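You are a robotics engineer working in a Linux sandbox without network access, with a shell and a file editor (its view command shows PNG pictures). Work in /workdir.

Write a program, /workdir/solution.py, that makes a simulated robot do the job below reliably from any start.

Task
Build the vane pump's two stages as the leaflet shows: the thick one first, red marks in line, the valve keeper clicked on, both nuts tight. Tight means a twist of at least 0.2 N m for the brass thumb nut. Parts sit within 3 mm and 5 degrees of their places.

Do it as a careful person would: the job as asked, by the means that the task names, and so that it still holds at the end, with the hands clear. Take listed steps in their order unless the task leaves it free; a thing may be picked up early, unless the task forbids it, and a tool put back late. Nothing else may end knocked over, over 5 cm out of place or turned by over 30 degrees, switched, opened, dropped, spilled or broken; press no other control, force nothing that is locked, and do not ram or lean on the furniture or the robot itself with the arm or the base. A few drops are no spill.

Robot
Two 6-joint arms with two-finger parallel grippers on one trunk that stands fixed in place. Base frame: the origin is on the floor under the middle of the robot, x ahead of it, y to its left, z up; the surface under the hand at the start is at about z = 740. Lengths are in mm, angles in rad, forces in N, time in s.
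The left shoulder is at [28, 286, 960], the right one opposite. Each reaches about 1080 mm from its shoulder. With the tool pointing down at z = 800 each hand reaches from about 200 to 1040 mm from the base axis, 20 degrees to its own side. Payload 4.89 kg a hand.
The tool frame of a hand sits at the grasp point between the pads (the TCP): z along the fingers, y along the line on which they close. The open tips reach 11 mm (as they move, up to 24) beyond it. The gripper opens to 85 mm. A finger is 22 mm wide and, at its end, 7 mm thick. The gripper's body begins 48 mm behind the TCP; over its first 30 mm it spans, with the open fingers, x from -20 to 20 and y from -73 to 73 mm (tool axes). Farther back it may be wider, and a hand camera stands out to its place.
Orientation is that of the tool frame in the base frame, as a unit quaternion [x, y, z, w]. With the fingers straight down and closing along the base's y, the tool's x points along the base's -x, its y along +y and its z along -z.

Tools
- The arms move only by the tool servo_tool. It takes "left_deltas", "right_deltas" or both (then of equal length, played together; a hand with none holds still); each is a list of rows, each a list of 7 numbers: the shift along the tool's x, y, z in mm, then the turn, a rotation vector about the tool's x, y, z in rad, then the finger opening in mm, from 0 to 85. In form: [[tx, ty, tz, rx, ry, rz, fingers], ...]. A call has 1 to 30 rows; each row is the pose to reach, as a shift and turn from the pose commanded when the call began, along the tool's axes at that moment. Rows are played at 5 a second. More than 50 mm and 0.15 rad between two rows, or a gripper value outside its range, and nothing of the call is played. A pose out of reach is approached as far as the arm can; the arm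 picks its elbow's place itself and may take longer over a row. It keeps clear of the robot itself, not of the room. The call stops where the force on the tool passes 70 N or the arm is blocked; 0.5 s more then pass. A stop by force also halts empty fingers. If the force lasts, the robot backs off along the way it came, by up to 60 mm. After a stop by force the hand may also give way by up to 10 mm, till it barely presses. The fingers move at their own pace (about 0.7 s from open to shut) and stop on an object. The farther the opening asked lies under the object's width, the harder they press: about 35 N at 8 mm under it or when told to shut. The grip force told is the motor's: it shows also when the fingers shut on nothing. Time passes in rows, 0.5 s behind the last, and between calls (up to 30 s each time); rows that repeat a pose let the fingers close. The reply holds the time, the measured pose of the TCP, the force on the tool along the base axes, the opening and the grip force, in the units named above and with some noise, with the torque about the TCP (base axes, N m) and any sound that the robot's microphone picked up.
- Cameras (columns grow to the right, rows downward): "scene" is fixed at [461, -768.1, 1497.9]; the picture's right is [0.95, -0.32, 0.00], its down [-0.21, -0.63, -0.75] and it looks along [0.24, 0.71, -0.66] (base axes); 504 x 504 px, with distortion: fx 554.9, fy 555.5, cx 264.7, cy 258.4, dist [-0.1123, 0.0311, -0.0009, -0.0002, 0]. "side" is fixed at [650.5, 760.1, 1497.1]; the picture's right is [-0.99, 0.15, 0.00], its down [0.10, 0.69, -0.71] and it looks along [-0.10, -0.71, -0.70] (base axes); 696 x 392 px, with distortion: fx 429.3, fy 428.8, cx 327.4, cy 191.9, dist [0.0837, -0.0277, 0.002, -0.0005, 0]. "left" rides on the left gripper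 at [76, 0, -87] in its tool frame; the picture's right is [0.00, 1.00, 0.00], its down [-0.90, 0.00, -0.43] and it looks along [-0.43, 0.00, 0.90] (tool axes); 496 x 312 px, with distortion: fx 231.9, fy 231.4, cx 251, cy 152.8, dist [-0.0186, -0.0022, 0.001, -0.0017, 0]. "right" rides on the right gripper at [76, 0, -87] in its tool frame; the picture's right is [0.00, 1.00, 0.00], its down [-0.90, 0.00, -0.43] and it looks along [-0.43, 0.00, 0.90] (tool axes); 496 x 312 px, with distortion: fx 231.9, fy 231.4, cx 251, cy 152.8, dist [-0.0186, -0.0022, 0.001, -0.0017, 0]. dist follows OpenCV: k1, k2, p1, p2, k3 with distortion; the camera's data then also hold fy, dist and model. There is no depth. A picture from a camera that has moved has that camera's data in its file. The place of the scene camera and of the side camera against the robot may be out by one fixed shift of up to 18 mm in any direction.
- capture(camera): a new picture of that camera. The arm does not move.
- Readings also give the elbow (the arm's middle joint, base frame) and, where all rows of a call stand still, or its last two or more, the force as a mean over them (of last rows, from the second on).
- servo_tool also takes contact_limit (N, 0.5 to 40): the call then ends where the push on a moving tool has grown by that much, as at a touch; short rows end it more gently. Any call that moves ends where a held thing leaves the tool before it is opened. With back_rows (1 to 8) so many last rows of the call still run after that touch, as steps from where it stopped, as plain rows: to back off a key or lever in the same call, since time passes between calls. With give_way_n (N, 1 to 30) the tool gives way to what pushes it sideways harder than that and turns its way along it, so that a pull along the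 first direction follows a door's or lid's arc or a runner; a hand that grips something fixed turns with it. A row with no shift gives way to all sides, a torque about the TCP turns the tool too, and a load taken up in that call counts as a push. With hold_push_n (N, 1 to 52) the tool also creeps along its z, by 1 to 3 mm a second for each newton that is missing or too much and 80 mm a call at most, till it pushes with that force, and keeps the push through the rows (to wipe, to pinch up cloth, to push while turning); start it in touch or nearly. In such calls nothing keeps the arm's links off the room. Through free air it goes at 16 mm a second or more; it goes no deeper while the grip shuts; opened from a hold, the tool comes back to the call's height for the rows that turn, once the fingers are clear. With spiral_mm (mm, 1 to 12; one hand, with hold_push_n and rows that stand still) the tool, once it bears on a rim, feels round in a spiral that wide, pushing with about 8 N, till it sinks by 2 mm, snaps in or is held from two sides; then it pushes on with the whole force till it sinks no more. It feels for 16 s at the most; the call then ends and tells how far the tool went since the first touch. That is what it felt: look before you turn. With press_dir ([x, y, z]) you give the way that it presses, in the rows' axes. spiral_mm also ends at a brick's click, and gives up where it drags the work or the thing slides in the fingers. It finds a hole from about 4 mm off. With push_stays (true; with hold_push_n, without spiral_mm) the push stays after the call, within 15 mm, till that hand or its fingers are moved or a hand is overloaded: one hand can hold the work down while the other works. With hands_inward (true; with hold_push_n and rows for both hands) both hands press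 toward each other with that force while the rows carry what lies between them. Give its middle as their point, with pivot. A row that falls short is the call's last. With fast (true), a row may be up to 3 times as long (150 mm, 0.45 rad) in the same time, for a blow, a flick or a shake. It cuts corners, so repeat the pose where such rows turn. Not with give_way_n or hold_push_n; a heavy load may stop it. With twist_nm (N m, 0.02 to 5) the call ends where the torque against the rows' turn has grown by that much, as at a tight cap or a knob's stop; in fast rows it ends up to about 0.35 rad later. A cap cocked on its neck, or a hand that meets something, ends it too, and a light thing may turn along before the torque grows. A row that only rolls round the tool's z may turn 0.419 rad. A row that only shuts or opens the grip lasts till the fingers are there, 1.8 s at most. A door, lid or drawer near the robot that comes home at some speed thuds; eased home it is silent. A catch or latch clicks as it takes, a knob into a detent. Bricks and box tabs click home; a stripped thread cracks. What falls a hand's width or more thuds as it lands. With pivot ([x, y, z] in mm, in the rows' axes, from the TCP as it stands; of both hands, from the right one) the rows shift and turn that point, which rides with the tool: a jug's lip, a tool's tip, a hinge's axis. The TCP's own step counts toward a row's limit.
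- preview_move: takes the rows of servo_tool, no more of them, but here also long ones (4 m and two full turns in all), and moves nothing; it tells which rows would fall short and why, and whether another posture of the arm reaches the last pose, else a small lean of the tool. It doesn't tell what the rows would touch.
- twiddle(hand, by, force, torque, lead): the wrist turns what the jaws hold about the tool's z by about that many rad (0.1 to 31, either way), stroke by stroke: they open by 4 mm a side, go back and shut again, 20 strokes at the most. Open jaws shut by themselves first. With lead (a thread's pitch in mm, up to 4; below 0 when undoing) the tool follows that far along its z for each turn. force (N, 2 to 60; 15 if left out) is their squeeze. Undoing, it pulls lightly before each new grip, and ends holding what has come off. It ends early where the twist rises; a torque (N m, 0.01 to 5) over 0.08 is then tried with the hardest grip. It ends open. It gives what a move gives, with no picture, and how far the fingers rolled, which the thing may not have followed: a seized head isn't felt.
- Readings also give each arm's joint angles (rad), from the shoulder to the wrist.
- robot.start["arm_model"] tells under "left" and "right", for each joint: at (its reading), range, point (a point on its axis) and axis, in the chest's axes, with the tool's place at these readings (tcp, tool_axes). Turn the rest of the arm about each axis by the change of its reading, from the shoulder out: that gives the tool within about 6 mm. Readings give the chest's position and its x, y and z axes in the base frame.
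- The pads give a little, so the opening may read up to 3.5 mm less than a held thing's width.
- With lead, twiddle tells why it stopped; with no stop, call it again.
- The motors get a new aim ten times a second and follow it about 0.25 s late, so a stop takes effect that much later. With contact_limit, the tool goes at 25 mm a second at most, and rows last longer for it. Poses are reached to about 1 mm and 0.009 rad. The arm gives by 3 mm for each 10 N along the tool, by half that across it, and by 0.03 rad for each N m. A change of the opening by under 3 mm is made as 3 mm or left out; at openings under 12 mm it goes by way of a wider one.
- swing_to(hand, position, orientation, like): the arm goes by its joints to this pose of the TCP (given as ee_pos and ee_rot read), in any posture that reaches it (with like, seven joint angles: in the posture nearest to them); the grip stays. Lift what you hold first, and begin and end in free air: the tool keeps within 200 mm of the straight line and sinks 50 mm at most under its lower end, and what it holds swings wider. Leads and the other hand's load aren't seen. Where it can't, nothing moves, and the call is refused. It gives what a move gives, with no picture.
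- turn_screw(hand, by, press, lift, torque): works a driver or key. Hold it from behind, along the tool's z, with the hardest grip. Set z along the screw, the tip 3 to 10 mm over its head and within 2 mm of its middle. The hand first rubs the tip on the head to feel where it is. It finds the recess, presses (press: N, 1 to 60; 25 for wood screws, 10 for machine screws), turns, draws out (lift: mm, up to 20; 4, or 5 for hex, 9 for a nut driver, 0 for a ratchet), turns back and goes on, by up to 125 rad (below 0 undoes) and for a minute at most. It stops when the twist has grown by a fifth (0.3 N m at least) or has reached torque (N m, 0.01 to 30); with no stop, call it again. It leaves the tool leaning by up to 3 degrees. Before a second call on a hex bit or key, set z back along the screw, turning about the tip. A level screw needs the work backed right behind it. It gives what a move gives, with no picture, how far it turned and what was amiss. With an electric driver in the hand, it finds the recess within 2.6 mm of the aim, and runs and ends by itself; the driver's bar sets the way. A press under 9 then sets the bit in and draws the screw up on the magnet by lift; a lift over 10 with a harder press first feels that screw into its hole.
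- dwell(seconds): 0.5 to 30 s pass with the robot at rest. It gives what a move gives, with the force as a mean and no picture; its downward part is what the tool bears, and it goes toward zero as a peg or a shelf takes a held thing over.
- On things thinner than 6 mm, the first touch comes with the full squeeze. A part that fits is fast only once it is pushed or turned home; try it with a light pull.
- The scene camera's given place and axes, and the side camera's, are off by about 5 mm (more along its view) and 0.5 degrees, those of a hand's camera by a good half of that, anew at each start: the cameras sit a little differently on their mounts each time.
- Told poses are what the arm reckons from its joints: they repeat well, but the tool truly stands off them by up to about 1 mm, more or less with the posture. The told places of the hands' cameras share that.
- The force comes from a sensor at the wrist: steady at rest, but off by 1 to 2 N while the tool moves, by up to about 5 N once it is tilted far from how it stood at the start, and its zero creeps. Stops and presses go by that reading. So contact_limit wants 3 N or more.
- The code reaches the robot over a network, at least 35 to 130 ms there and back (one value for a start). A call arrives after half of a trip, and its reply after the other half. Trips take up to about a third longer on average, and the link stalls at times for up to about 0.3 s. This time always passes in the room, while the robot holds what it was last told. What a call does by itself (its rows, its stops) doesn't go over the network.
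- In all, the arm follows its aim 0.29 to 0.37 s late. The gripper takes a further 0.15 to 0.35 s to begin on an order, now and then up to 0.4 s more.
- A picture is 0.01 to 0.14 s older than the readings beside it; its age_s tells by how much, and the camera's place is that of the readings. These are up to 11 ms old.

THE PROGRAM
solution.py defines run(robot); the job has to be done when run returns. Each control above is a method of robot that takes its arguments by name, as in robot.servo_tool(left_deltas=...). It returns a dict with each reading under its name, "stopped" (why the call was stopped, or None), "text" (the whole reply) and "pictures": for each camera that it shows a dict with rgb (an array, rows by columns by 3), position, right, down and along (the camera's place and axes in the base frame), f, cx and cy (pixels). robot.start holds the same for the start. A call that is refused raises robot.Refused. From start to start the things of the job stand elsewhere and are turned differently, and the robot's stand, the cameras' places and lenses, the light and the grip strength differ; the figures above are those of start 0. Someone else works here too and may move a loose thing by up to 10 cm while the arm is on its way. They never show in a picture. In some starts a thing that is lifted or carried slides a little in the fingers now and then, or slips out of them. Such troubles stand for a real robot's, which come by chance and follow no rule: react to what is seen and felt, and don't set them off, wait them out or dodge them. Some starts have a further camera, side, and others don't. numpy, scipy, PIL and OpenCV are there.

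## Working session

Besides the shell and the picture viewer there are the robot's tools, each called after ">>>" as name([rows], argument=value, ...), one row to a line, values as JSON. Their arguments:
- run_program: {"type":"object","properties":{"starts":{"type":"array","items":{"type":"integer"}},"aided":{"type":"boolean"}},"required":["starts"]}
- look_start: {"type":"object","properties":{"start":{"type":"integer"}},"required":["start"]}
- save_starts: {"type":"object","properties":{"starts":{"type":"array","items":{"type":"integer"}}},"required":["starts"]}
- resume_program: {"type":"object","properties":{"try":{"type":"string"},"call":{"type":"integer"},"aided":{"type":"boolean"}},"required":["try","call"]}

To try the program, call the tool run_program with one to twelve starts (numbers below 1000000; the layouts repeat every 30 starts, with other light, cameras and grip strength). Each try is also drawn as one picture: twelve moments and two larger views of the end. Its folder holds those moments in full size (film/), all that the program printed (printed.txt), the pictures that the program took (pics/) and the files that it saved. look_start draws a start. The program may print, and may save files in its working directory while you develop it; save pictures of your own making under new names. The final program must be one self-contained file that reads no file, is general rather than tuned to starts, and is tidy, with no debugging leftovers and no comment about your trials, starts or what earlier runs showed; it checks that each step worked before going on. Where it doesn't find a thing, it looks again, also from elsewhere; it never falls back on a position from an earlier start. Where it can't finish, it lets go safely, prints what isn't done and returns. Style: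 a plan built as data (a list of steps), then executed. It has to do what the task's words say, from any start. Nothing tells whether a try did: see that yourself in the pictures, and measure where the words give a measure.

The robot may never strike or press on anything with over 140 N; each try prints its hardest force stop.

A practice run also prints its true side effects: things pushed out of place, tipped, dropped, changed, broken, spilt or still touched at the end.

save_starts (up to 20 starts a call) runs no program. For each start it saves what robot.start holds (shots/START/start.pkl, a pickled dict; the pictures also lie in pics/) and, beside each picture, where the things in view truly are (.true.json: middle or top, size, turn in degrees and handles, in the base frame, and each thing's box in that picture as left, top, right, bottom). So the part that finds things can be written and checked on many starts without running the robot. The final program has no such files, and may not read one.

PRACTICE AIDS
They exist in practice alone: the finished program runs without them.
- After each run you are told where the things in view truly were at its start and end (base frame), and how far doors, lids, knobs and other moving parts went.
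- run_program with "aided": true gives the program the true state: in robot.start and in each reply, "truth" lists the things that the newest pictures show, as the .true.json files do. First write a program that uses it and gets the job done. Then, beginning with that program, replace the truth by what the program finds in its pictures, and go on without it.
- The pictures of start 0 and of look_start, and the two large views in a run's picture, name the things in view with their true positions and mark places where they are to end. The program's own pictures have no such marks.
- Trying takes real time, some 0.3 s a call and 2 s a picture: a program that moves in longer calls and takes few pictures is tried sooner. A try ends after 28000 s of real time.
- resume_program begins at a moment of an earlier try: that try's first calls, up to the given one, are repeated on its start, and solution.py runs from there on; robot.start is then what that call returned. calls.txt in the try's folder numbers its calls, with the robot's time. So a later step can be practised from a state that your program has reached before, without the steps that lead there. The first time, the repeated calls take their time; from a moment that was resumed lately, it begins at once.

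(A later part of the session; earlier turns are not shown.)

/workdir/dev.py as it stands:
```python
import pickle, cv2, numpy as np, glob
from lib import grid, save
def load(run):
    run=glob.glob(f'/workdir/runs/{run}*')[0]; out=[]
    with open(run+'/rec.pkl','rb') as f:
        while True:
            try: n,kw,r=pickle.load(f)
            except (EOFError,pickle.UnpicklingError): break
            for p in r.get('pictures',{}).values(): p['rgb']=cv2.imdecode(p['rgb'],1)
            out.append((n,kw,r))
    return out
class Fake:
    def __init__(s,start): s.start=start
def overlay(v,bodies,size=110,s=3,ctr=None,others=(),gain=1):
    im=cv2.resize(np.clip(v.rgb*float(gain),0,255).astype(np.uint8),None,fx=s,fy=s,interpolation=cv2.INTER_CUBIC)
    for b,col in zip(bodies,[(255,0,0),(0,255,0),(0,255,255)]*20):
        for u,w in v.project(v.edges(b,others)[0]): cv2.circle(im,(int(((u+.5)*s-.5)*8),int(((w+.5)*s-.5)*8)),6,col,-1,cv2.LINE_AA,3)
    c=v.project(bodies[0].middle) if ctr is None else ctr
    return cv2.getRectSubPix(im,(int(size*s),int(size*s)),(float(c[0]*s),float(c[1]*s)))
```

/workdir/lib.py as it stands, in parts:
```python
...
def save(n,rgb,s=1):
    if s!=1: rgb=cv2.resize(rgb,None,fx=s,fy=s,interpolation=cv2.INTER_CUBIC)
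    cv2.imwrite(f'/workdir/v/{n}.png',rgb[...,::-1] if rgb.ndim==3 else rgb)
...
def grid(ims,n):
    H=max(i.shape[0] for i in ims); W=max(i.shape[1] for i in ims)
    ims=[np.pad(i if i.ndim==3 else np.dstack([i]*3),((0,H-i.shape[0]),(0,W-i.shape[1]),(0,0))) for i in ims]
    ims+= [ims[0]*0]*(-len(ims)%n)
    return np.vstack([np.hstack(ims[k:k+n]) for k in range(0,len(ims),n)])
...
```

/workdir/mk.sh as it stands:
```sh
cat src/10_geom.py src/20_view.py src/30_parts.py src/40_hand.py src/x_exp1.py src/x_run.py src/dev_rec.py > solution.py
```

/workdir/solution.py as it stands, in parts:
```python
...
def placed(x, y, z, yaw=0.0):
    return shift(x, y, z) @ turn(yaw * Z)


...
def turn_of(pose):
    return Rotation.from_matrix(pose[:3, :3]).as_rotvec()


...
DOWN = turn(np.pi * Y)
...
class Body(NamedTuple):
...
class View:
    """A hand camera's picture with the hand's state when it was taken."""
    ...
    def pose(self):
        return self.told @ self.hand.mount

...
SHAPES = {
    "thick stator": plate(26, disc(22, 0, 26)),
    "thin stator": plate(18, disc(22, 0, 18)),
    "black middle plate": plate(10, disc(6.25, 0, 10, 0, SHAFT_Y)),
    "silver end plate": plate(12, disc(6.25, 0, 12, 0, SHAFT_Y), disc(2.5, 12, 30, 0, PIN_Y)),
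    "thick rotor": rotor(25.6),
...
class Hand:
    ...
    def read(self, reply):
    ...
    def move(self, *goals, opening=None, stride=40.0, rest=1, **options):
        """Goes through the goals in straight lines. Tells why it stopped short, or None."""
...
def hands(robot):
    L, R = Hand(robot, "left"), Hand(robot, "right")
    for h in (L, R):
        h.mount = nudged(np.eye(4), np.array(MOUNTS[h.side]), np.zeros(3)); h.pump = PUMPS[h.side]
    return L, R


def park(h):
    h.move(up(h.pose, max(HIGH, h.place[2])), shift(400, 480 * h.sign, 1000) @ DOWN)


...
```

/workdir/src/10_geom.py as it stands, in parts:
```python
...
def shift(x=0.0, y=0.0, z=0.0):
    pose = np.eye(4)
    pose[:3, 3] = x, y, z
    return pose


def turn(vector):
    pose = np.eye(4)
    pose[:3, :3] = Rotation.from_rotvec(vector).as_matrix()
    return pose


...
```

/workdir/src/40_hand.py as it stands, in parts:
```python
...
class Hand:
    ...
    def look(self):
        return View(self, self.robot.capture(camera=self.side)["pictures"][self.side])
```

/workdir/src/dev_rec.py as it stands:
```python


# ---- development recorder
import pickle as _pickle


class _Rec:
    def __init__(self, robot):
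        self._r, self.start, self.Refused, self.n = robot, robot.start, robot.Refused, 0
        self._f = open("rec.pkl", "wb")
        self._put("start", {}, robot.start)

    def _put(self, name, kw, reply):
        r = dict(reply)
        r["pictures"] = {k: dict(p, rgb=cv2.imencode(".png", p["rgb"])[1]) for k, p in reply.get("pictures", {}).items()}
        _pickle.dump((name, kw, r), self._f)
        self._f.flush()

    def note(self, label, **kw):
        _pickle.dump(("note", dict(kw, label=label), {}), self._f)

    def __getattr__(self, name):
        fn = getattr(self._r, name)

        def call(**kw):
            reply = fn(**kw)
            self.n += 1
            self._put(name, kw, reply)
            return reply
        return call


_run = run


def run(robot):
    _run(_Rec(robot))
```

>>> run_program(starts=[0], aided=true)

```text
start 0: the program ran to its end; ended at 95 s after 62 calls; force stops 0; side effects: none; picture: runs/007_start0/film.png
truly, at the start (base frame, mm): thick stator middle [794.0, 77.0, 753.0], turned 89.0 degrees; thick rotor middle [742.0, 375.0, 753.0], turned -115.0 degrees; long vane middle [483.0, -172.0, 761.0], turned -73.0 degrees; long vane middle [495.0, -210.0, 761.0], turned -73.0 degrees; thin stator middle [489.0, 97.0, 749.0], turned 104.0 degrees; thin rotor middle [610.0, 193.0, 749.0], turned -106.0 degrees; short vane middle [609.0, -363.0, 749.0], turned -20.0 degrees; short vane middle [676.0, -195.0, 749.0], turned 0.0 degrees; black middle plate middle [712.0, 251.0, 745.0], turned 8.0 degrees; silver end plate middle [527.0, 326.0, 755.0], turned 4.0 degrees; exhaust valve middle [487.0, 0.0, 745.0], turned 132.0 degrees; inlet strainer middle [808.0, -395.0, 755.0], turned 89.0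 degrees; blue oil baffle middle [753.0, -270.0, 756.0], turned -108.0 degrees; spacer sleeve middle [578.0, 56.0, 753.0], turned -20.0 degrees; spacer sleeve middle [666.0, -376.0, 753.0], turned 99.0 degrees; valve keeper middle [610.0, -221.0, 746.0], turned 62.0 degrees
truly, at the end (base frame, mm): thick stator middle [670.0, 20.0, 781.0], turned -89.0 degrees; thick rotor middle [674.0, 20.0, 781.0], turned -90.0 degrees; long vane middle [673.0, 35.0, 781.0], turned -89.0 degrees; long vane middle [495.0, -210.0, 761.0], turned -73.0 degrees; thin stator middle [489.0, 97.0, 749.0], turned 104.0 degrees; thin rotor middle [610.0, 193.0, 749.0], turned -106.0 degrees; short vane middle [609.0, -363.0, 749.0], turned -20.0 degrees; short vane middle [676.0, -195.0, 749.0], turned 0.0 degrees; black middle plate middle [712.0, 251.0, 745.0], turned 8.0 degrees; silver end plate middle [527.0, 326.0, 755.0], turned 4.0 degrees; exhaust valve middle [487.0, 0.0, 745.0], turned 132.0 degrees; inlet strainer middle [808.0, -395.0, 755.0], turned 89.0 degrees; blue oil baffle middle [753.0, -270.0, 756.0], turned -108.0 degrees; spacer sleeve middle [578.0, 56.0, 753.0], turned -20.0 degrees; spacer sleeve middle [666.0, -376.0, 753.0], turned 99.0 degrees; valve keeper middle [610.0, -221.0, 746.0], turned 62.0 degrees
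thick stator seen [795.69  75.9  741.06] 88.1 match 0.62
 descend None
 err [ 0.11 -0.2   0.02]
 again [-0.06  0.02  0.2 ] match 0.64
 grip 58.1 28.9 [-0.03 -0.26  1.11]
 lift None 58.1 [ 0.4 -0.2 -6.6]
 in hand [ 0.22  0.   34.73] -> [-0.28  0.96 34.88] [ 0.   -0.11  0.25] match 0.62
 in hand [-0.28  0.96 34.88] -> [-0.05 -0.34 34.82] [ 0.    0.14 -0.15] match 0.6
 above [1.1000e-01 1.3000e-01 1.1301e+02] [ 0.2 -0.5 -6. ]
 lower STOP [-0.29  0.73  5.01] [-0.9  0.6 -6.8] [0.14, 0.08, 0.05] 
 open 70.7 [ 0.37 -0.14 -1.6 ] ['heard: thud']
   truth [670.0, 20.0, 781.0] -89.0 0 [768.0, 794.0]
 call 20
thick rotor seen [744.02 375.64 740.73] -115.69 match 0.72
 descend None
 err [ 0.68 -0.04 -0.71]
 again [0.05 0.29 0.14] match 0.66
 grip 35.3 28.7 [ 0.07 -0.3   0.24]
 lift None 35.3 [ 1.  -0.9 -2. ]
 in hand [ 0.13  0.   39.72] -> [ 0.28 -0.61 39.4 ] [-0.   -0.27  0.01] match 0.64
 in hand [ 0.28 -0.61 39.4 ] -> [ 1.   -0.91 39.21] [-0.    0.18 -0.02] match 0.52
 above [-0.23  0.53 66.12] [ 0.3  0.1 -0.9]
 lower free [ 0.27  0.23 -0.18] [-0.27  2.4  -0.67] [0.06, 0.05, 0.0] []
 lower free [-0.03  0.33  0.22] [0.36 4.12 0.09] [0.06, 0.05, -0.01] []
 open 44.1 [ 0.3   0.18 -0.07] []
   truth [674.0, 20.0, 781.0] -90.0 0 [768.0, 794.0]
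 call 41
long vane seen [ 483.32 -171.92  748.7 ] -72.59 match 0.6
 descend None
 err [-0.17 -0.38  0.2 ]
 again [-0.27 -0.19 -0.01] match 0.53
 grip 5.3 32.2 [ 0.44 -0.02  0.26]
 lift None 4.9 [ 0.7 -0.6 -0.8]
 in hand [-4.88  0.   41.32] -> [-5.45 -0.12 41.31] [-0.   -0.11  0.  ] match 0.31
 in hand [-5.45 -0.12 41.31] -> [-5.66 -0.21 41.27] [-0.    0.01 -0.04] match 0.3
 above [-1.000e-02 -3.300e-01  2.939e+01] [ 1.3 -4.4  1.3]
 lower STOP [-0.31 -0.23  8.79] [ 0.4  0.1 -0.1] [-0.03, 0.03, 0.02] 
 open 14.1 [ 0.45 -0.8   0.07] []
   truth [673.0, 35.0, 781.0] -89.0 0 [768.0, 793.0]
   truth [495.0, -210.0, 761.0] -73.0 0 [748.0, 773.0]
 call 62
```

View /workdir/runs/007_start0/film.png

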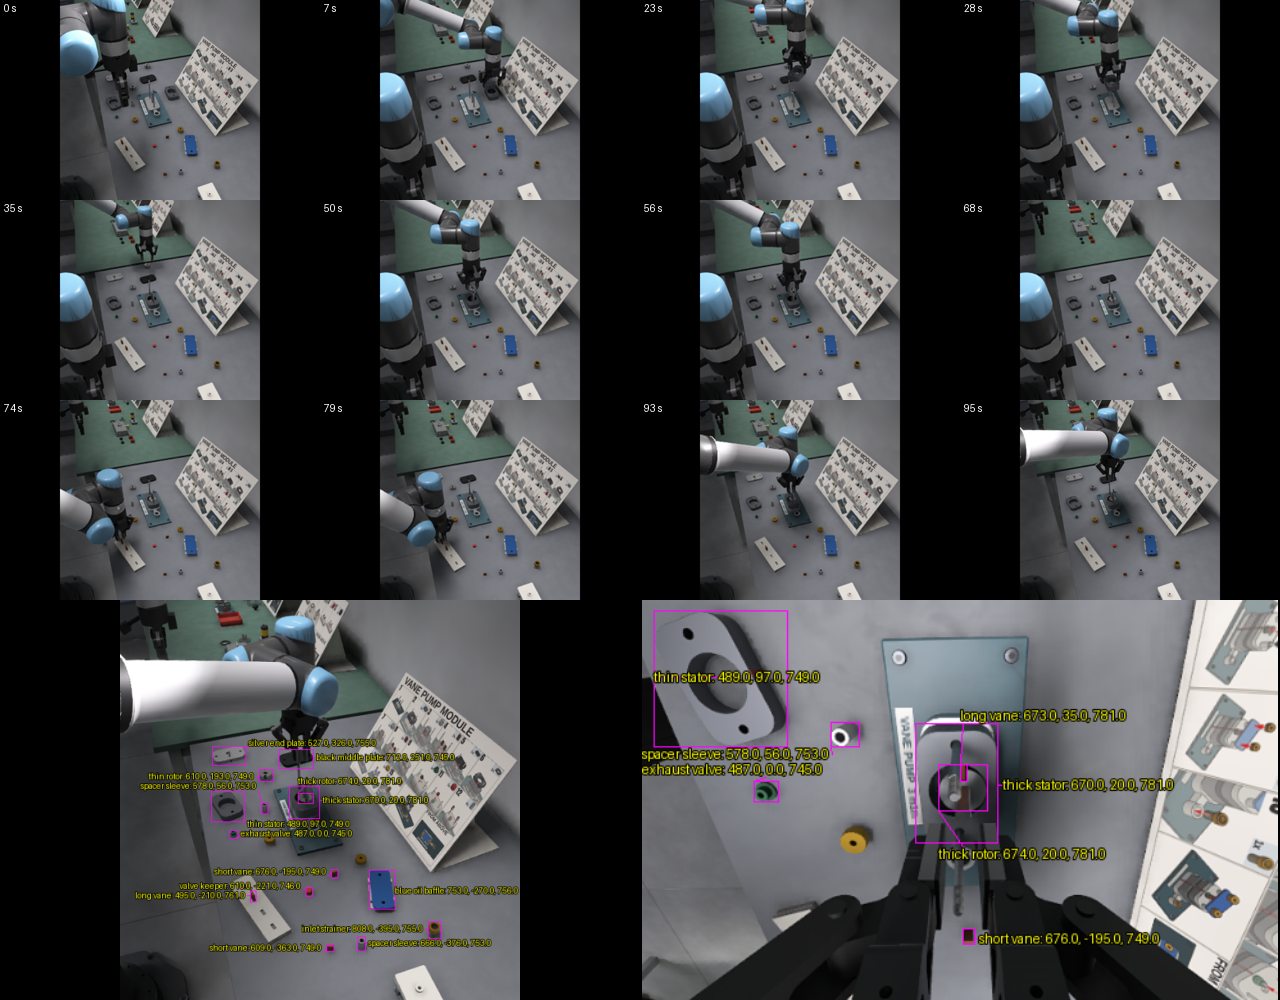

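```bash
cd /workdir; cat > t2.py <<'EOF'
import solution as S, numpy as np, sys
from dev import *
np.set_printoptions(precision=2,suppress=True,linewidth=200)
rec=load(sys.argv[1]); L,R=S.hands(Fake(rec[0][2])); H={'left':L,'right':R}; ims=[]; note=None; k=0
for n,kw,r in rec[1:]:
    if n=='note': note=kw; continue
    k+=1
    if n=='capture':
        h=H[kw['camera']]; v=S.View(h,r['pictures'][h.side])
        if note and note['label'] in sys.argv[2]:
            b=S.Body(S.SHAPES[note['name']],note['pose'] if 'pose' in note else h.pose@note['H'])
            ims.append(overlay(v,[b],60+2.8*b.shape.radius,390/(60+2.8*b.shape.radius),gain=1.6))
        note=None
    else:
        side='left' if 'left_deltas' in kw or kw.get('hand')=='left' else 'right'; h=H[side]; p=h.pose.copy(); L.read(r); R.read(r)
        if len(sys.argv)>3 and n=='servo_tool':
            row=kw[side+'_deltas'][-1]; cmd=p[:3,:3]@row[:3]
            print(k,len(kw[side+'_deltas']),r['time'],'cmd',cmd,'miss',h.place-p[:3,3]-cmd,'rot',np.array(row[3:6])*1000,(S.turn_of(np.linalg.inv(p)@h.pose)-row[3:6])*1000,'S' if r['stopped'] else '')
save('a',grid(ims,4))
EOF
python t2.py 007 held,around 1 | head -42
```

```text
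1 9 2.6 cmd [-108.7 -245.1  -61.3] miss [-0.3 -0.2 -0.2] rot [ 4. -0.  2.] [-4.   -4.   -2.01] 
2 18 7.4 cmd [ 260.3   -89.8  -235.49] miss [-0.2   0.1  -0.01] rot [   0.03    3.15 1588.25] [-0.    6.68 -0.49] 
4 2 8.7 cmd [  0.09  -1.1  -21.62] miss [-0.19 -0.   -0.28] rot [-4.31 -4.17 16.26] [-5.66  0.05  0.7 ] 
5 4 10.3 cmd [  0.19   0.   -13.72] miss [ 0.31 -0.1  -0.08] rot [ 5.66 -0.09 -0.71] [ 1.34 -4.27  0.7 ] 
6 2 11.5 cmd [-0.31  0.1   0.08] miss [ 0.31 -0.1   0.12] rot [-1.34  4.27 -0.71] [ 1.34 -4.27  0.71] 
7 2 12.7 cmd [-0.31  0.1  -0.12] miss [-0.79  0.1   0.22] rot [-1.34  4.27 -0.71] [-2.73  5.7   0.71] 
8 2 13.8 cmd [ 0.79 -0.1  -0.22] miss [ 0.11 -0.2   0.02] rot [ 2.73 -5.7  -0.71] [ 1.34 -4.27  0.71] 
10 3 15.8 cmd [ 0. -0. -0.] miss [-0.1  0.1  0.2] rot [-0.  0. -0.] [ 1.44  1.39 -0.  ] 
11 5 17.6 cmd [ 0.  0. 30.] miss [ 0.4  0.3 -0.6] rot [0. 0. 0.] [-1.44 -1.39  0.  ] 
13 22 23.0 cmd [-92.64 -42.82 144.6 ] miss [ 0.54 -1.08  0.3 ] rot [   -6.62    -3.27 -2378.35] [-0.94  1.93 -1.5 ] 
14 8 25.4 cmd [-31.41 -13.19 -32.35] miss [-0.19 -0.31 -0.15] rot [   0.84   -0.49 -791.29] [-3.41 -0.73  1.28] 
16 2 26.7 cmd [-1.11  0.47 -0.91] miss [0.11 0.13 0.01] rot [ 2.79 -0.5   1.27] [-2.79  0.5  -1.27] 
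17 7 28.3 cmd [-0.11 -0.13 -9.01] miss [-0.29  0.73  5.01] rot [ 2.79 -0.5   1.27] [ 4.28  1.89 -4.1 ] S
18 3 30.1 cmd [ 0. -0.  0.] miss [0.2 0.  0.6] rot [-0.  0. -0.] [0. 0. 0.] 
19 2 31.3 cmd [ 0.  -0.  -0.5] miss [-0.  -0.1 -0.3] rot [-0.  0. -0.] [0. 0. 0.] 
21 16 35.4 cmd [ 72.6  355.2  -97.92] miss [0.6  0.6  1.12] rot [ -6.65   2.93 433.5 ] [ 1.42 -1.42  1.16] 
23 2 36.7 cmd [ -0.38   0.04 -23.09] miss [-0.02 -1.04 -0.01] rot [-1.06  1.69 10.91] [-0.62 -2.76 -2.01] 
24 4 38.3 cmd [  0.02   1.04 -11.59] miss [ 0.58 -0.04  0.39] rot [0.63 2.76 2.01] [-0.63 -2.76 -2.01] 
25 2 39.5 cmd [-0.58  0.04 -0.39] miss [-0.22  0.46 -0.61] rot [0.63 2.76 2.01] [2.95 6.58 7.95] 
26 2 40.6 cmd [ 0.22 -0.46  0.61] miss [-0.22  0.36  0.29] rot [-2.95 -6.58 -7.95] [-0.63 -2.76 -2.01] 
27 2 41.8 cmd [ 0.22 -0.36 -0.29] miss [ 0.68 -0.04 -0.71] rot [0.63 2.76 2.01] [-0.63 -2.76 -2.01] 
29 3 43.7 cmd [0. 0. 0.] miss [-0.1  0.1  0.1] rot [-0. -0.  0.] [0. 0. 0.] 
30 5 45.5 cmd [-0. -0. 30.] miss [-0.3 -0.1  0.5] rot [-0. -0.  0.] [ 0.  0. -0.] 
32 17 49.8 cmd [ -69.66 -355.93   64.37] miss [-0.24 -0.27  0.93] rot [  -0.19    4.88 -444.98] [-3.67  0.31  1.42] 
34 2 51.1 cmd [-0.07  0.87 -2.12] miss [ 0.57  0.43 -0.58] rot [ 3.62 -2.56 -1.01] [-3.62  2.56  1.01] 
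35 2 52.3 cmd [-0.57 -0.43  0.58] miss [-0.53 -0.17  0.72] rot [ 3.62 -2.56 -1.01] [ 7.69 -3.12  1.01] 
36 2 53.5 cmd [ 0.53  0.17 -0.72] miss [-0.23  0.53  0.12] rot [-7.69  3.11 -1.  ] [-3.61  2.56  1.01] 
37 7 55.7 cmd [ 0.23 -0.53 -9.12] miss [ 0.27  0.23 -0.18] rot [ 3.62 -2.56 -1.01] [ 0.63 -1.68 -4.65] 
38 14 59.3 cmd [ -0.27  -0.23 -46.32] miss [-0.03  0.33  0.22] rot [-0.62  1.69  4.65] [ 0.62 -1.69 -4.65] 
39 3 61.3 cmd [ 0. -0.  0.] miss [-0.  -0.2 -0.1] rot [-0.  0.  0.] [-0.    2.83  1.42] 
40 8 63.7 cmd [ 0.   0.  94.1] miss [-0.5 -0.6 -0.2] rot [ 0.  0. -0.] [0. 0. 0.] 
42 16 67.8 cmd [-273.8  460.2   87.2] miss [ 2.3  1.1 -0.5] rot [   0.     -0.   1572.21] [3.14 6.29 1.99] 
43 16 72.6 cmd [  81.63  312.15 -177.  ] miss [-0.53 -0.25 -0.3 ] rot [   5.99    0.9  1276.09] [ 1.29 -2.58 -4.3 ] 
45 2 73.9 cmd [  0.97   0.58 -21.  ] miss [0.43 0.02 0.2 ] rot [-2.04  3.98 -2.86] [-3.22  2.38  2.86] 
46 4 75.5 cmd [ -0.43  -0.02 -12.2 ] miss [-0.17  0.12  0.3 ] rot [ 3.22 -2.37 -2.86] [ 2.03 -3.99  4.47] 
47 2 76.6 cmd [ 0.17 -0.12 -0.3 ] miss [-0.27  0.32 -0.7 ] rot [-2.04  3.98 -4.47] [-3.23  2.37 -4.34] 
48 2 77.8 cmd [ 0.27 -0.32  0.7 ] miss [ 0.73 -0.78  0.2 ] rot [ 3.22 -2.37  4.35] [3.97 2.04 1.68] 
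49 2 79.0 cmd [-0.73  0.78 -0.2 ] miss [-0.17 -0.38  0.2 ] rot [-3.98 -2.04 -1.67] [3.98 2.04 0.06] 
51 3 80.9 cmd [0. 0. 0.] miss [0.2 0.8 0.2] rot [-0. -0. -0.] [-3.55 -4.83  2.8 ] 
52 5 82.7 cmd [-0. -0. 30.] miss [-0.2 -0.2  0.1] rot [ 0. -0. -0.] [-0.  0. -0.] 
54 16 86.8 cmd [191.82 208.11  19.65] miss [-0.82  0.59 -0.25] rot [  0.59   1.99 317.06] [-1.77 -0.76 -4.75] 
56 2 88.1 cmd [ 0.91 -0.37 -0.79] miss [ 0.29 -0.33  0.49] rot [1.85 0.38 5.38] [5.27 6.65 3.11] 
```

View /workdir/v/a.png

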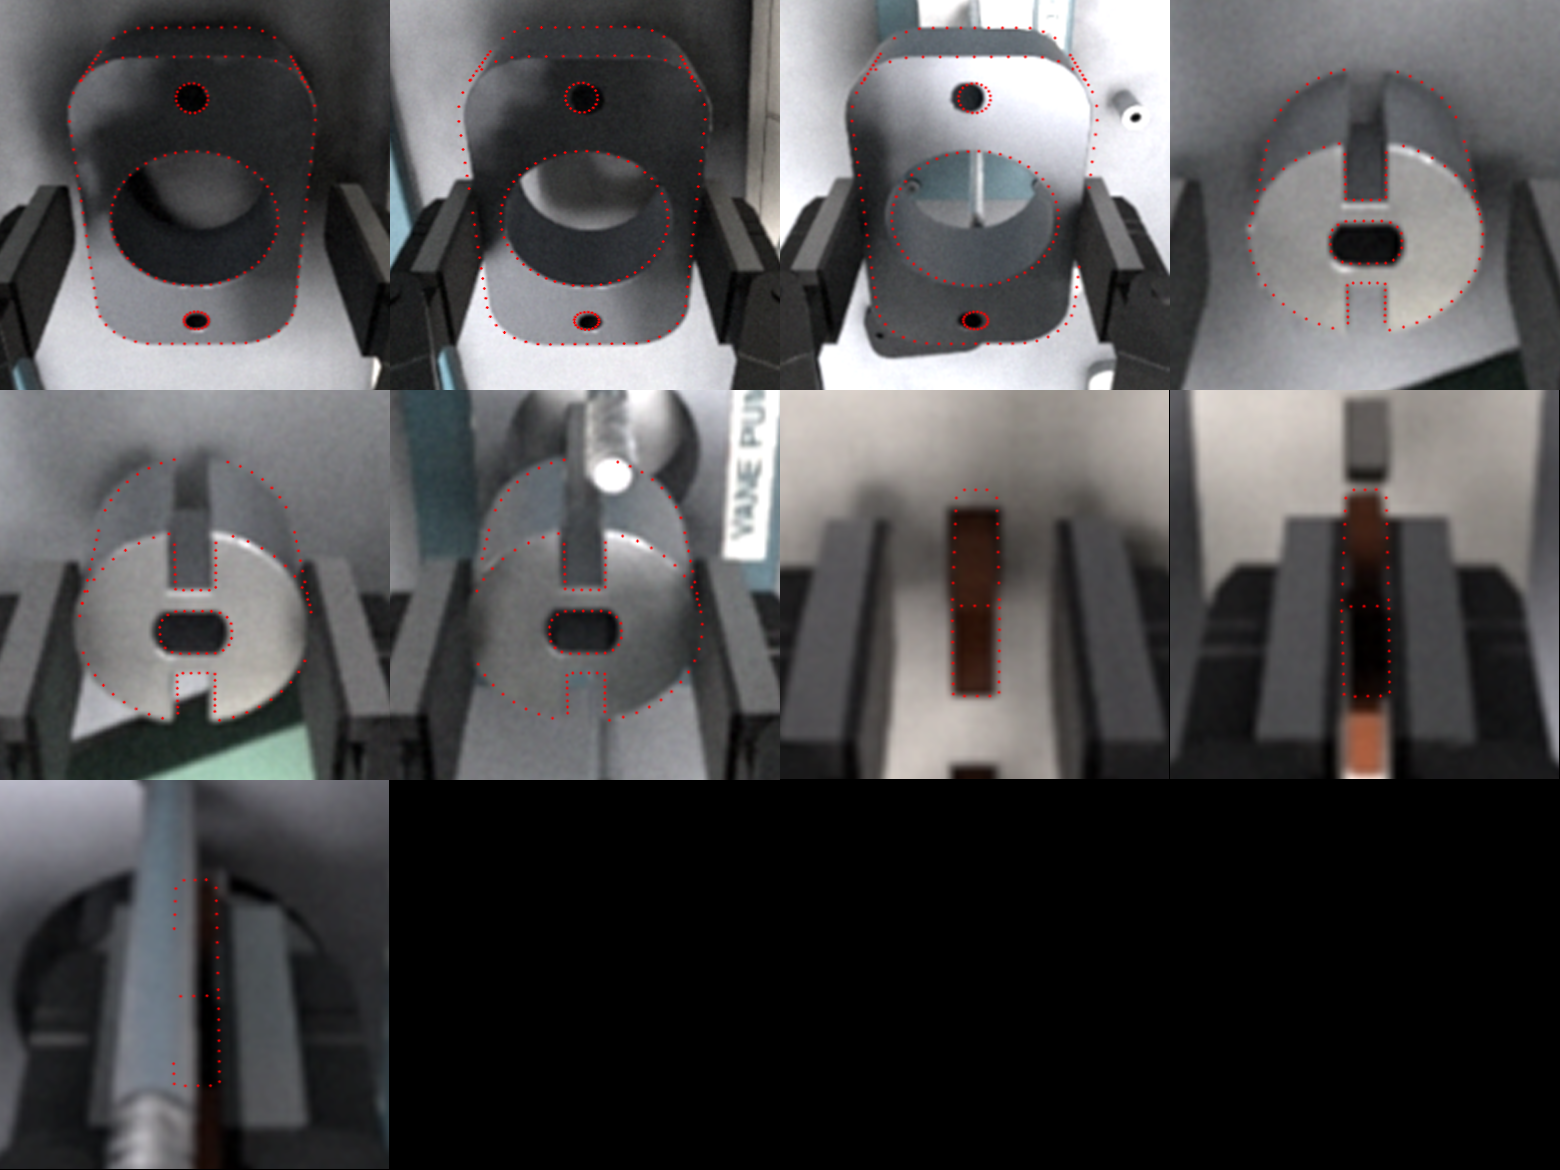

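```bash
cd /workdir; cat > src/x_run.py <<'EOF'


def run(robot):
    L, R = hands(robot)
    park(R)
    g = placed(672, 19, 960, 1.57) @ DOWN
    L.move(g)
    T0 = L.pose.copy()
    cmd = np.zeros(6)
    def step(d, n=1, hold=1, **kw):
        d = np.array(list(d) + [0] * (6 - len(d)), float)
        rows = [[*(d * (k + 1) / n).tolist(), 85.0] for k in range(n)]
        L.read(robot.servo_tool(left_deltas=rows + rows[-1:] * hold, **kw))
        cmd[:] += d
        D = inv(T0) @ L.pose
        print(np.round(cmd[:3], 1), np.round(cmd[3:] * 1000), "err", np.round(D[:3, 3] - cmd[:3], 1), np.round((turn_of(D) - cmd[3:]) * 1000), L.reply["left_joint angles"])
    for _ in range(3): step([0, 0, 0])
    for _ in range(8): step([0.25, 0, 0])
    for _ in range(8): step([-0.25, 0, 0])
    for _ in range(6): step([0, 0.25, 0])
    print("updown")
    for d in (3, -3, 3, -3, 10, -10, 10, -10): step([0, 0, d])
    print("slow")
    for d in (10, -10, 10, -10): step([0, 0, d], 10)
    print("limit")
    for d in (10, -10): step([0, 0, d], 5, contact_limit=5)
    print("long hold")
    for d in (10, -10): step([0, 0, d], 1, 15)
    print("one by one")
    for _ in range(8): step([0, 0, 1])
EOF
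sh mk.sh; python - <<'EOF'
import solution as S, numpy as np
from dev import *
np.set_printoptions(precision=2,suppress=True,linewidth=200)
rec=load('007'); L,R=S.hands(Fake(rec[0][2])); H={'left':L,'right':R}
for n,kw,r in rec:
    if n=='note': continue
    if n!='capture': L.read(r);R.read(r)
    for c in r['pictures']:
      if c in H:
        h=H[c]; v=S.View(h,r['pictures'][c]); D=np.linalg.inv(h.pose)@v.told; print(c,D[:3,3],S.turn_of(D)*1000)
EOF
```

```text
right [ 76.6  -0.7 -87.6] [-349.32 -352.14 1544.35]
left [ 75.53  -0.37 -87.35] [-350.06 -349.51 1544.35]
left [ 76.5    0.63 -87.18] [-352.13 -348.39 1543.99]
left [ 76.41   0.98 -87.43] [-349.07 -347.81 1544.06]
left [ 76.01   0.89 -87.33] [-348.91 -347.95 1544.16]
left [ 76.15  -0.63 -87.42] [-346.07 -349.69 1543.24]
left [ 76.38  -0.73 -87.31] [-345.79 -349.08 1545.49]
left [ 75.97  -0.7  -87.23] [-348.73 -349.77 1545.3 ]
left [ 75.85  -0.56 -87.11] [-346.48 -350.54 1544.7 ]
left [ 75.9   -0.69 -87.11] [-346.57 -350.17 1544.71]
left [ 76.42  -0.85 -87.3 ] [-345.93 -350.43 1545.14]
left [ 76.7   -1.09 -87.1 ] [-348.04 -350.32 1544.5 ]
right [ 75.72  -0.02 -87.7 ] [-349.75 -349.32 1546.02]
right [ 75.99  -0.48 -87.84] [-350.14 -348.95 1545.36]
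right [ 75.62  -0.57 -87.91] [-349.34 -346.64 1543.48]
right [ 75.38  -0.23 -88.31] [-348.1  -346.86 1546.38]
right [ 75.69   0.07 -87.9 ] [-350.36 -349.42 1544.41]
```

>>> run_program(starts=[0], aided=true)

```text
start 0: the program ran to its end; ended at 79 s after 51 calls; force stops 0; side effects: none; picture: runs/008_start0/film.png
truly, at the start (base frame, mm): thick stator middle [794.0, 77.0, 753.0], turned 89.0 degrees; thick rotor middle [742.0, 375.0, 753.0], turned -115.0 degrees; long vane middle [483.0, -172.0, 761.0], turned -73.0 degrees; long vane middle [495.0, -210.0, 761.0], turned -73.0 degrees; thin stator middle [489.0, 97.0, 749.0], turned 104.0 degrees; thin rotor middle [610.0, 193.0, 749.0], turned -106.0 degrees; short vane middle [609.0, -363.0, 749.0], turned -20.0 degrees; short vane middle [676.0, -195.0, 749.0], turned 0.0 degrees; black middle plate middle [712.0, 251.0, 745.0], turned 8.0 degrees; silver end plate middle [527.0, 326.0, 755.0], turned 4.0 degrees; exhaust valve middle [487.0, 0.0, 745.0], turned 132.0 degrees; inlet strainer middle [808.0, -395.0, 755.0], turned 89.0 degrees; blue oil baffle middle [753.0, -270.0, 756.0], turned -108.0 degrees; spacer sleeve middle [578.0, 56.0, 753.0], turned -20.0 degrees; spacer sleeve middle [666.0, -376.0, 753.0], turned 99.0 degrees; valve keeper middle [610.0, -221.0, 746.0], turned 62.0 degrees
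truly, at the end (base frame, mm): thick stator middle [794.0, 77.0, 753.0], turned 89.0 degrees; thick rotor middle [742.0, 375.0, 753.0], turned -115.0 degrees; long vane middle [483.0, -172.0, 761.0], turned -73.0 degrees; long vane middle [495.0, -210.0, 761.0], turned -73.0 degrees; thin stator middle [489.0, 97.0, 749.0], turned 104.0 degrees; thin rotor middle [610.0, 193.0, 749.0], turned -106.0 degrees; short vane middle [609.0, -363.0, 749.0], turned -20.0 degrees; short vane middle [676.0, -195.0, 749.0], turned 0.0 degrees; black middle plate middle [712.0, 251.0, 745.0], turned 8.0 degrees; silver end plate middle [527.0, 326.0, 755.0], turned 4.0 degrees; exhaust valve middle [487.0, 0.0, 745.0], turned 132.0 degrees; inlet strainer middle [808.0, -395.0, 755.0], turned 89.0 degrees; blue oil baffle middle [753.0, -270.0, 756.0], turned -108.0 degrees; spacer sleeve middle [578.0, 56.0, 753.0], turned -20.0 degrees; spacer sleeve middle [666.0, -376.0, 753.0], turned 99.0 degrees; valve keeper middle [610.0, -221.0, 746.0], turned 62.0 degrees
.2 -0.7 -0.2] [-1. -1.  3.] [0.396, 0.606, 0.0, 1.241, 1.845, 1.571, 1.965]
[0.  1.5 3. ] [0. 0. 0.] err [-0.4 -0.6  0.1] [-1. -1.  3.] [0.396, 0.607, 0.0, 1.246, 1.85, 1.571, 1.965]
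[0.  1.5 0. ] [0. 0. 0.] err [-0.4 -0.8  0.1] [-1. -1.  3.] [0.396, 0.606, 0.0, 1.241, 1.845, 1.571, 1.965]
[ 0.   1.5 10. ] [0. 0. 0.] err [-0.3 -0.5 -0.1] [-1. -1.  3.] [0.396, 0.613, 0.0, 1.257, 1.866, 1.571, 1.965]
[0.  1.5 0. ] [0. 0. 0.] err [-0.3 -0.6 -0.2] [-1. -1.  3.] [0.396, 0.606, 0.0, 1.243, 1.843, 1.571, 1.965]
[ 0.   1.5 10. ] [0. 0. 0.] err [-0.4 -0.6 -0.5] [-1. -1.  3.] [0.396, 0.613, 0.0, 1.257, 1.866, 1.571, 1.965]
[0.  1.5 0. ] [0. 0. 0.] err [-0.5 -0.4 -0.4] [-1. -1.  3.] [0.396, 0.606, 0.0, 1.243, 1.845, 1.571, 1.965]
slow
[ 0.   1.5 10. ] [0. 0. 0.] err [-0.6 -0.6 -0.3] [-1. -1.  3.] [0.396, 0.613, 0.0, 1.258, 1.866, 1.571, 1.965]
[0.  1.5 0. ] [0. 0. 0.] err [-0.3 -0.7  0.2] [-1. -1.  3.] [0.396, 0.606, 0.0, 1.243, 1.845, 1.571, 1.965]
[ 0.   1.5 10. ] [0. 0. 0.] err [-0.5 -0.8  0.1] [-1. -1.  3.] [0.396, 0.613, 0.0, 1.257, 1.866, 1.571, 1.965]
[0.  1.5 0. ] [0. 0. 0.] err [-0.6 -0.3  0.2] [-1. -1.  3.] [0.396, 0.606, 0.0, 1.243, 1.845, 1.571, 1.965]
limit
[ 0.   1.5 10. ] [0. 0. 0.] err [-0.6 -0.4  0. ] [-1. -1.  3.] [0.396, 0.611, 0.0, 1.258, 1.868, 1.571, 1.965]
[0.  1.5 0. ] [0. 0. 0.] err [-0.3 -0.4  0. ] [-1. -1.  3.] [0.396, 0.606, 0.0, 1.243, 1.845, 1.571, 1.965]
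long hold
[ 0.   1.5 10. ] [0. 0. 0.] err [-0.1 -0.5  0.2] [-1. -1.  3.] [0.396, 0.613, 0.0, 1.257, 1.866, 1.571, 1.965]
[0.  1.5 0. ] [0. 0. 0.] err [-0.1 -0.5  0.2] [-1. -1.  3.] [0.396, 0.606, 0.0, 1.243, 1.845, 1.571, 1.965]
one by one
[0.  1.5 1. ] [0. 0. 0.] err [-0.2 -0.3  0.4] [-1. -1.  3.] [0.396, 0.606, 0.0, 1.244, 1.847, 1.571, 1.965]
[0.  1.5 2. ] [0. 0. 0.] err [-0.1 -0.4  0.3] [-1. -1.  3.] [0.396, 0.607, 0.0, 1.246, 1.848, 1.571, 1.965]
[0.  1.5 3. ] [0. 0. 0.] err [-0.3 -0.4  0.2] [-1. -1.  3.] [0.396, 0.607, 0.0, 1.248, 1.852, 1.571, 1.965]
[0.  1.5 4. ] [0. 0. 0.] err [-0.2 -0.4  0.2] [-1. -1.  3.] [0.396, 0.607, 0.0, 1.25, 1.854, 1.571, 1.965]
[0.  1.5 5. ] [0. 0. 0.] err [-0.2 -0.4  0.3] [-1. -1.  3.] [0.396, 0.609, 0.0, 1.251, 1.855, 1.571, 1.965]
[0.  1.5 6. ] [0. 0. 0.] err [-0.2 -0.5  0.4] [-1. -1.  3.] [0.396, 0.609, 0.0, 1.253, 1.859, 1.571, 1.965]
[0.  1.5 7. ] [0. 0. 0.] err [-0.1 -0.3  0.2] [-1. -1.  3.] [0.396, 0.611, 0.0, 1.253, 1.861, 1.571, 1.965]
[0.  1.5 8. ] [0. 0. 0.] err [-0.1 -0.4  0.3] [-1. -1.  3.] [0.396, 0.611, 0.0, 1.255, 1.862, 1.571, 1.965]
```

```bash
cd /workdir; head -27 runs/008_start0/printed.txt
```

```text
[0. 0. 0.] [0. 0. 0.] err [ 0.2 -0.1  0.2] [-1. -1.  3.] [0.396, 0.607, 0.0, 1.239, 1.843, 1.571, 1.965]
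[0. 0. 0.] [0. 0. 0.] err [ 0.1 -0.1  0.2] [-1. -1.  3.] [0.396, 0.607, 0.0, 1.239, 1.843, 1.571, 1.965]
[0. 0. 0.] [0. 0. 0.] err [ 0.1 -0.1  0.2] [-1. -1.  3.] [0.396, 0.607, 0.0, 1.239, 1.843, 1.571, 1.965]
[0.2 0.  0. ] [0. 0. 0.] err [-0.1 -0.1  0.2] [-1. -1.  3.] [0.396, 0.607, 0.0, 1.239, 1.843, 1.571, 1.965]
[0.5 0.  0. ] [0. 0. 0.] err [-0.3 -0.1  0.2] [-1. -1.  3.] [0.396, 0.607, 0.0, 1.239, 1.843, 1.571, 1.965]
[0.8 0.  0. ] [0. 0. 0.] err [-0.6 -0.1  0.2] [-1. -1.  3.] [0.396, 0.607, 0.0, 1.239, 1.843, 1.571, 1.965]
[1. 0. 0.] [0. 0. 0.] err [-0.1  0.3  0.3] [-1. -1.  3.] [0.398, 0.609, 0.0, 1.237, 1.843, 1.571, 1.967]
[1.2 0.  0. ] [0. 0. 0.] err [-0.4  0.3  0.3] [-1. -1.  3.] [0.398, 0.609, 0.0, 1.237, 1.843, 1.571, 1.967]
[1.5 0.  0. ] [0. 0. 0.] err [-0.6  0.3  0.3] [-1. -1.  3.] [0.398, 0.609, 0.0, 1.237, 1.843, 1.571, 1.967]
[1.8 0.  0. ] [0. 0. 0.] err [-0.9  0.3  0.3] [-1. -1.  3.] [0.398, 0.609, 0.0, 1.237, 1.843, 1.571, 1.967]
[2. 0. 0.] [0. 0. 0.] err [ 0.2 -0.4 -0.1] [-1. -1.  3.] [0.398, 0.611, 0.0, 1.232, 1.841, 1.571, 1.969]
[1.8 0.  0. ] [0. 0. 0.] err [ 0.1 -0.3 -0.2] [-1. -1.  3.] [0.398, 0.611, 0.0, 1.234, 1.841, 1.571, 1.967]
[1.5 0.  0. ] [0. 0. 0.] err [ 0.3 -0.2 -0.2] [-1. -1.  3.] [0.398, 0.611, 0.0, 1.234, 1.841, 1.571, 1.967]
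[1.2 0.  0. ] [0. 0. 0.] err [-0.6 -0.6 -0.1] [-1. -1.  3.] [0.396, 0.611, 0.0, 1.234, 1.841, 1.571, 1.967]
[1. 0. 0.] [0. 0. 0.] err [-0.4 -0.6 -0.1] [-1. -1.  3.] [0.396, 0.611, 0.0, 1.234, 1.841, 1.571, 1.967]
[0.8 0.  0. ] [0. 0. 0.] err [-0.1 -0.6 -0.1] [-1. -1.  3.] [0.396, 0.611, 0.0, 1.234, 1.841, 1.571, 1.967]
[0.5 0.  0. ] [0. 0. 0.] err [ 0.2 -0.6 -0.1] [-1. -1.  3.] [0.396, 0.611, 0.0, 1.234, 1.841, 1.571, 1.967]
[0.2 0.  0. ] [0. 0. 0.] err [ 0.4 -0.6 -0.1] [-1. -1.  3.] [0.396, 0.611, 0.0, 1.234, 1.841, 1.571, 1.967]
[0. 0. 0.] [0. 0. 0.] err [ 0.  -0.2 -0.1] [-1. -1.  3.] [0.396, 0.607, 0.0, 1.237, 1.843, 1.571, 1.965]
[0.  0.2 0. ] [0. 0. 0.] err [ 0.  -0.4 -0. ] [-1. -1.  3.] [0.396, 0.607, 0.0, 1.237, 1.843, 1.571, 1.965]
[0.  0.5 0. ] [0. 0. 0.] err [ 0.  -0.7 -0. ] [-1. -1.  3.] [0.396, 0.607, 0.0, 1.237, 1.843, 1.571, 1.965]
[0.  0.8 0. ] [0. 0. 0.] err [ 0.  -0.9 -0. ] [-1. -1.  3.] [0.396, 0.607, 0.0, 1.237, 1.843, 1.571, 1.965]
[0. 1. 0.] [0. 0. 0.] err [-0.2 -0.1  0.1] [-1. -1.  3.] [0.396, 0.606, 0.0, 1.243, 1.845, 1.571, 1.965]
[0.  1.2 0. ] [0. 0. 0.] err [-0.2 -0.5  0.1] [-1. -1.  3.] [0.396, 0.606, 0.0, 1.241, 1.845, 1.571, 1.965]
[0.  1.5 0. ] [0. 0. 0.] err [-0.2 -0.7  0.1] [-1. -1.  3.] [0.396, 0.606, 0.0, 1.241, 1.845, 1.571, 1.965]
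updown
[0.  1.5 3. ] [0. 0. 0.] err [-0.5 -0.8  0.3] [-1. -1.  3.] [0.396, 0.607, 0.0, 1.246, 1.85, 1.571, 1.965]
```

```bash
cd /workdir; cat > src/x_run.py <<'EOF'


def run(robot):
    L, R = hands(robot)
    park(R)
    g = placed(672, 19, 960, 1.57) @ DOWN
    L.move(g, rest=4)
    C = shift(76, 0, -87.4) @ turn(np.array([-.349, -.349, 1.5446]))
    T0 = L.look().told @ inv(C)
    print("first", T0[:3, 3] - g[:3, 3], turn_of(inv(g) @ T0) * 1000)
    cmd = np.zeros(6)
    def step(d, n=1, hold=1, **kw):
        d = np.array(list(d) + [0] * (6 - len(d)), float)
        rows = [[*(d * (k + 1) / n).tolist(), 85.0] for k in range(n)]
        L.read(robot.servo_tool(left_deltas=rows + rows[-1:] * hold, **kw))
        cmd[:] += d
        D = inv(T0) @ L.look().told @ inv(C)
        print(np.round(cmd[:3], 1), np.round(cmd[3:] * 1000), "err", np.round(D[:3, 3] - cmd[:3], 2), np.round((turn_of(D) - cmd[3:]) * 1000, 1))
    for _ in range(1): step([0, 0, 0])
    for _ in range(5): step([0.25, 0, 0])
    for _ in range(3): step([-0.25, 0, 0])
    for _ in range(4): step([0, 0.25, 0])
    for _ in range(2): step([0, 0, 0, 0.002, 0.002, 0.002])
    print("updown")
    for d in (3, -3, 30, -30): step([0, 0, d])
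    print("no hold")
    for d in (30, -30): step([d, 0, 0], 1, 0)
    print("limit")
    for d in (10, -10): step([0, 0, d], 5, contact_limit=5)
    print("long hold")
    for d in (10, -10): step([0, 0, d], 1, 15)
EOF
sh mk.sh
```

```text
(no output)
```

>>> run_program(starts=[0], aided=true)

```text
start 0: the program ran to its end; ended at 46 s after 53 calls; force stops 0; side effects: none; picture: runs/009_start0/film.png
truly, at the start (base frame, mm): thick stator middle [794.0, 77.0, 753.0], turned 89.0 degrees; thick rotor middle [742.0, 375.0, 753.0], turned -115.0 degrees; long vane middle [483.0, -172.0, 761.0], turned -73.0 degrees; long vane middle [495.0, -210.0, 761.0], turned -73.0 degrees; thin stator middle [489.0, 97.0, 749.0], turned 104.0 degrees; thin rotor middle [610.0, 193.0, 749.0], turned -106.0 degrees; short vane middle [609.0, -363.0, 749.0], turned -20.0 degrees; short vane middle [676.0, -195.0, 749.0], turned 0.0 degrees; black middle plate middle [712.0, 251.0, 745.0], turned 8.0 degrees; silver end plate middle [527.0, 326.0, 755.0], turned 4.0 degrees; exhaust valve middle [487.0, 0.0, 745.0], turned 132.0 degrees; inlet strainer middle [808.0, -395.0, 755.0], turned 89.0 degrees; blue oil baffle middle [753.0, -270.0, 756.0], turned -108.0 degrees; spacer sleeve middle [578.0, 56.0, 753.0], turned -20.0 degrees; spacer sleeve middle [666.0, -376.0, 753.0], turned 99.0 degrees; valve keeper middle [610.0, -221.0, 746.0], turned 62.0 degrees
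truly, at the end (base frame, mm): thick stator middle [794.0, 77.0, 753.0], turned 89.0 degrees; thick rotor middle [742.0, 375.0, 753.0], turned -115.0 degrees; long vane middle [483.0, -172.0, 761.0], turned -73.0 degrees; long vane middle [495.0, -210.0, 761.0], turned -73.0 degrees; thin stator middle [489.0, 97.0, 749.0], turned 104.0 degrees; thin rotor middle [610.0, 193.0, 749.0], turned -106.0 degrees; short vane middle [609.0, -363.0, 749.0], turned -20.0 degrees; short vane middle [676.0, -195.0, 749.0], turned 0.0 degrees; black middle plate middle [712.0, 251.0, 745.0], turned 8.0 degrees; silver end plate middle [527.0, 326.0, 755.0], turned 4.0 degrees; exhaust valve middle [487.0, 0.0, 745.0], turned 132.0 degrees; inlet strainer middle [808.0, -395.0, 755.0], turned 89.0 degrees; blue oil baffle middle [753.0, -270.0, 756.0], turned -108.0 degrees; spacer sleeve middle [578.0, 56.0, 753.0], turned -20.0 degrees; spacer sleeve middle [666.0, -376.0, 753.0], turned 99.0 degrees; valve keeper middle [610.0, -221.0, 746.0], turned 62.0 degrees
first [ 0.77700597 -0.77190998 -0.6884493 ] [-1.25044384 -1.46584918  0.33658774]
[0. 0. 0.] [0. 0. 0.] err [-0.1  0.   0. ] [-0.1  0.   0.1]
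[0.2 0.  0. ] [0. 0. 0.] err [-0.35 -0.    0.  ] [-0.1 -0.   0.1]
[0.5 0.  0. ] [0. 0. 0.] err [-0.6 -0.   0. ] [-0.1 -0.   0.1]
[0.8 0.  0. ] [0. 0. 0.] err [-0.85  0.    0.  ] [-0.1 -0.   0.1]
[1. 0. 0.] [0. 0. 0.] err [-0.33  0.37  0.07] [ 0.2 -0.3  0.2]
[1.2 0.  0. ] [0. 0. 0.] err [-0.58  0.37 -0.03] [ 0.2 -0.3  0.1]
[1. 0. 0.] [0. 0. 0.] err [-0.33  0.37 -0.03] [ 0.2 -0.3  0.1]
[0.8 0.  0. ] [0. 0. 0.] err [-0.07  0.37 -0.02] [ 0.2 -0.2  0.1]
[0.5 0.  0. ] [0. 0. 0.] err [-0.89  0.05 -0.09] [-0.3  0.1 -0.2]
[0.5 0.2 0. ] [0. 0. 0.] err [-0.9  -0.21 -0.1 ] [-0.3 -0.  -0.2]
[0.5 0.5 0. ] [0. 0. 0.] err [-0.9  -0.46 -0.1 ] [-0.3 -0.  -0.2]
[0.5 0.8 0. ] [0. 0. 0.] err [-0.9  -0.71 -0.1 ] [-0.3 -0.  -0.2]
[0.5 1.  0. ] [0. 0. 0.] err [-0.19 -0.05  0.01] [0.2 0.1 0.4]
[0.5 1.  0. ] [2. 2. 2.] err [-0.49 -0.44  0.11] [-1.8 -1.9 -1.7]
[0.5 1.  0. ] [4. 4. 4.] err [-0.58 -0.12 -0.02] [ 4.1 -1.6 -3.9]
updown
[0.5 1.  3. ] [4. 4. 4.] err [-0.45 -0.33 -0.19] [ 4.3 -1.2 -4. ]
[0.5 1.  0. ] [4. 4. 4.] err [-0.58 -0.12 -0.21] [ 4.3 -1.5 -4.1]
[ 0.5  1.  30. ] [4. 4. 4.] err [-0.32 -0.44 -0.39] [ 4.  -1.3 -3.9]
[0.5 1.  0. ] [4. 4. 4.] err [-0.58 -0.11 -0.01] [ 4.1 -1.5 -4. ]
no hold
[30.5  1.   0. ] [4. 4. 4.] err [-0.96 -0.23 -0.53] [ 3.9 -2.5 -4. ]
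[0.5 1.  0. ] [4. 4. 4.] err [-0.77  0.2  -0.22] [ 4.  -0.3 -4. ]
limit
[ 0.5  1.  10. ] [4. 4. 4.] err [-0.24 -0.26 -0.59] [ 4.4 -1.2 -3.8]
[0.5 1.  0. ] [4. 4. 4.] err [-0.65  0.1  -0.28] [ 4.  -1.1 -4. ]
long hold
[ 0.5  1.  10. ] [4. 4. 4.] err [-0.46  0.   -0.31] [ 4.  -1.5 -4.2]
[0.5 1.  0. ] [4. 4. 4.] err [-0.56 -0.12 -0.39] [ 4.3 -1.2 -4.1]
```

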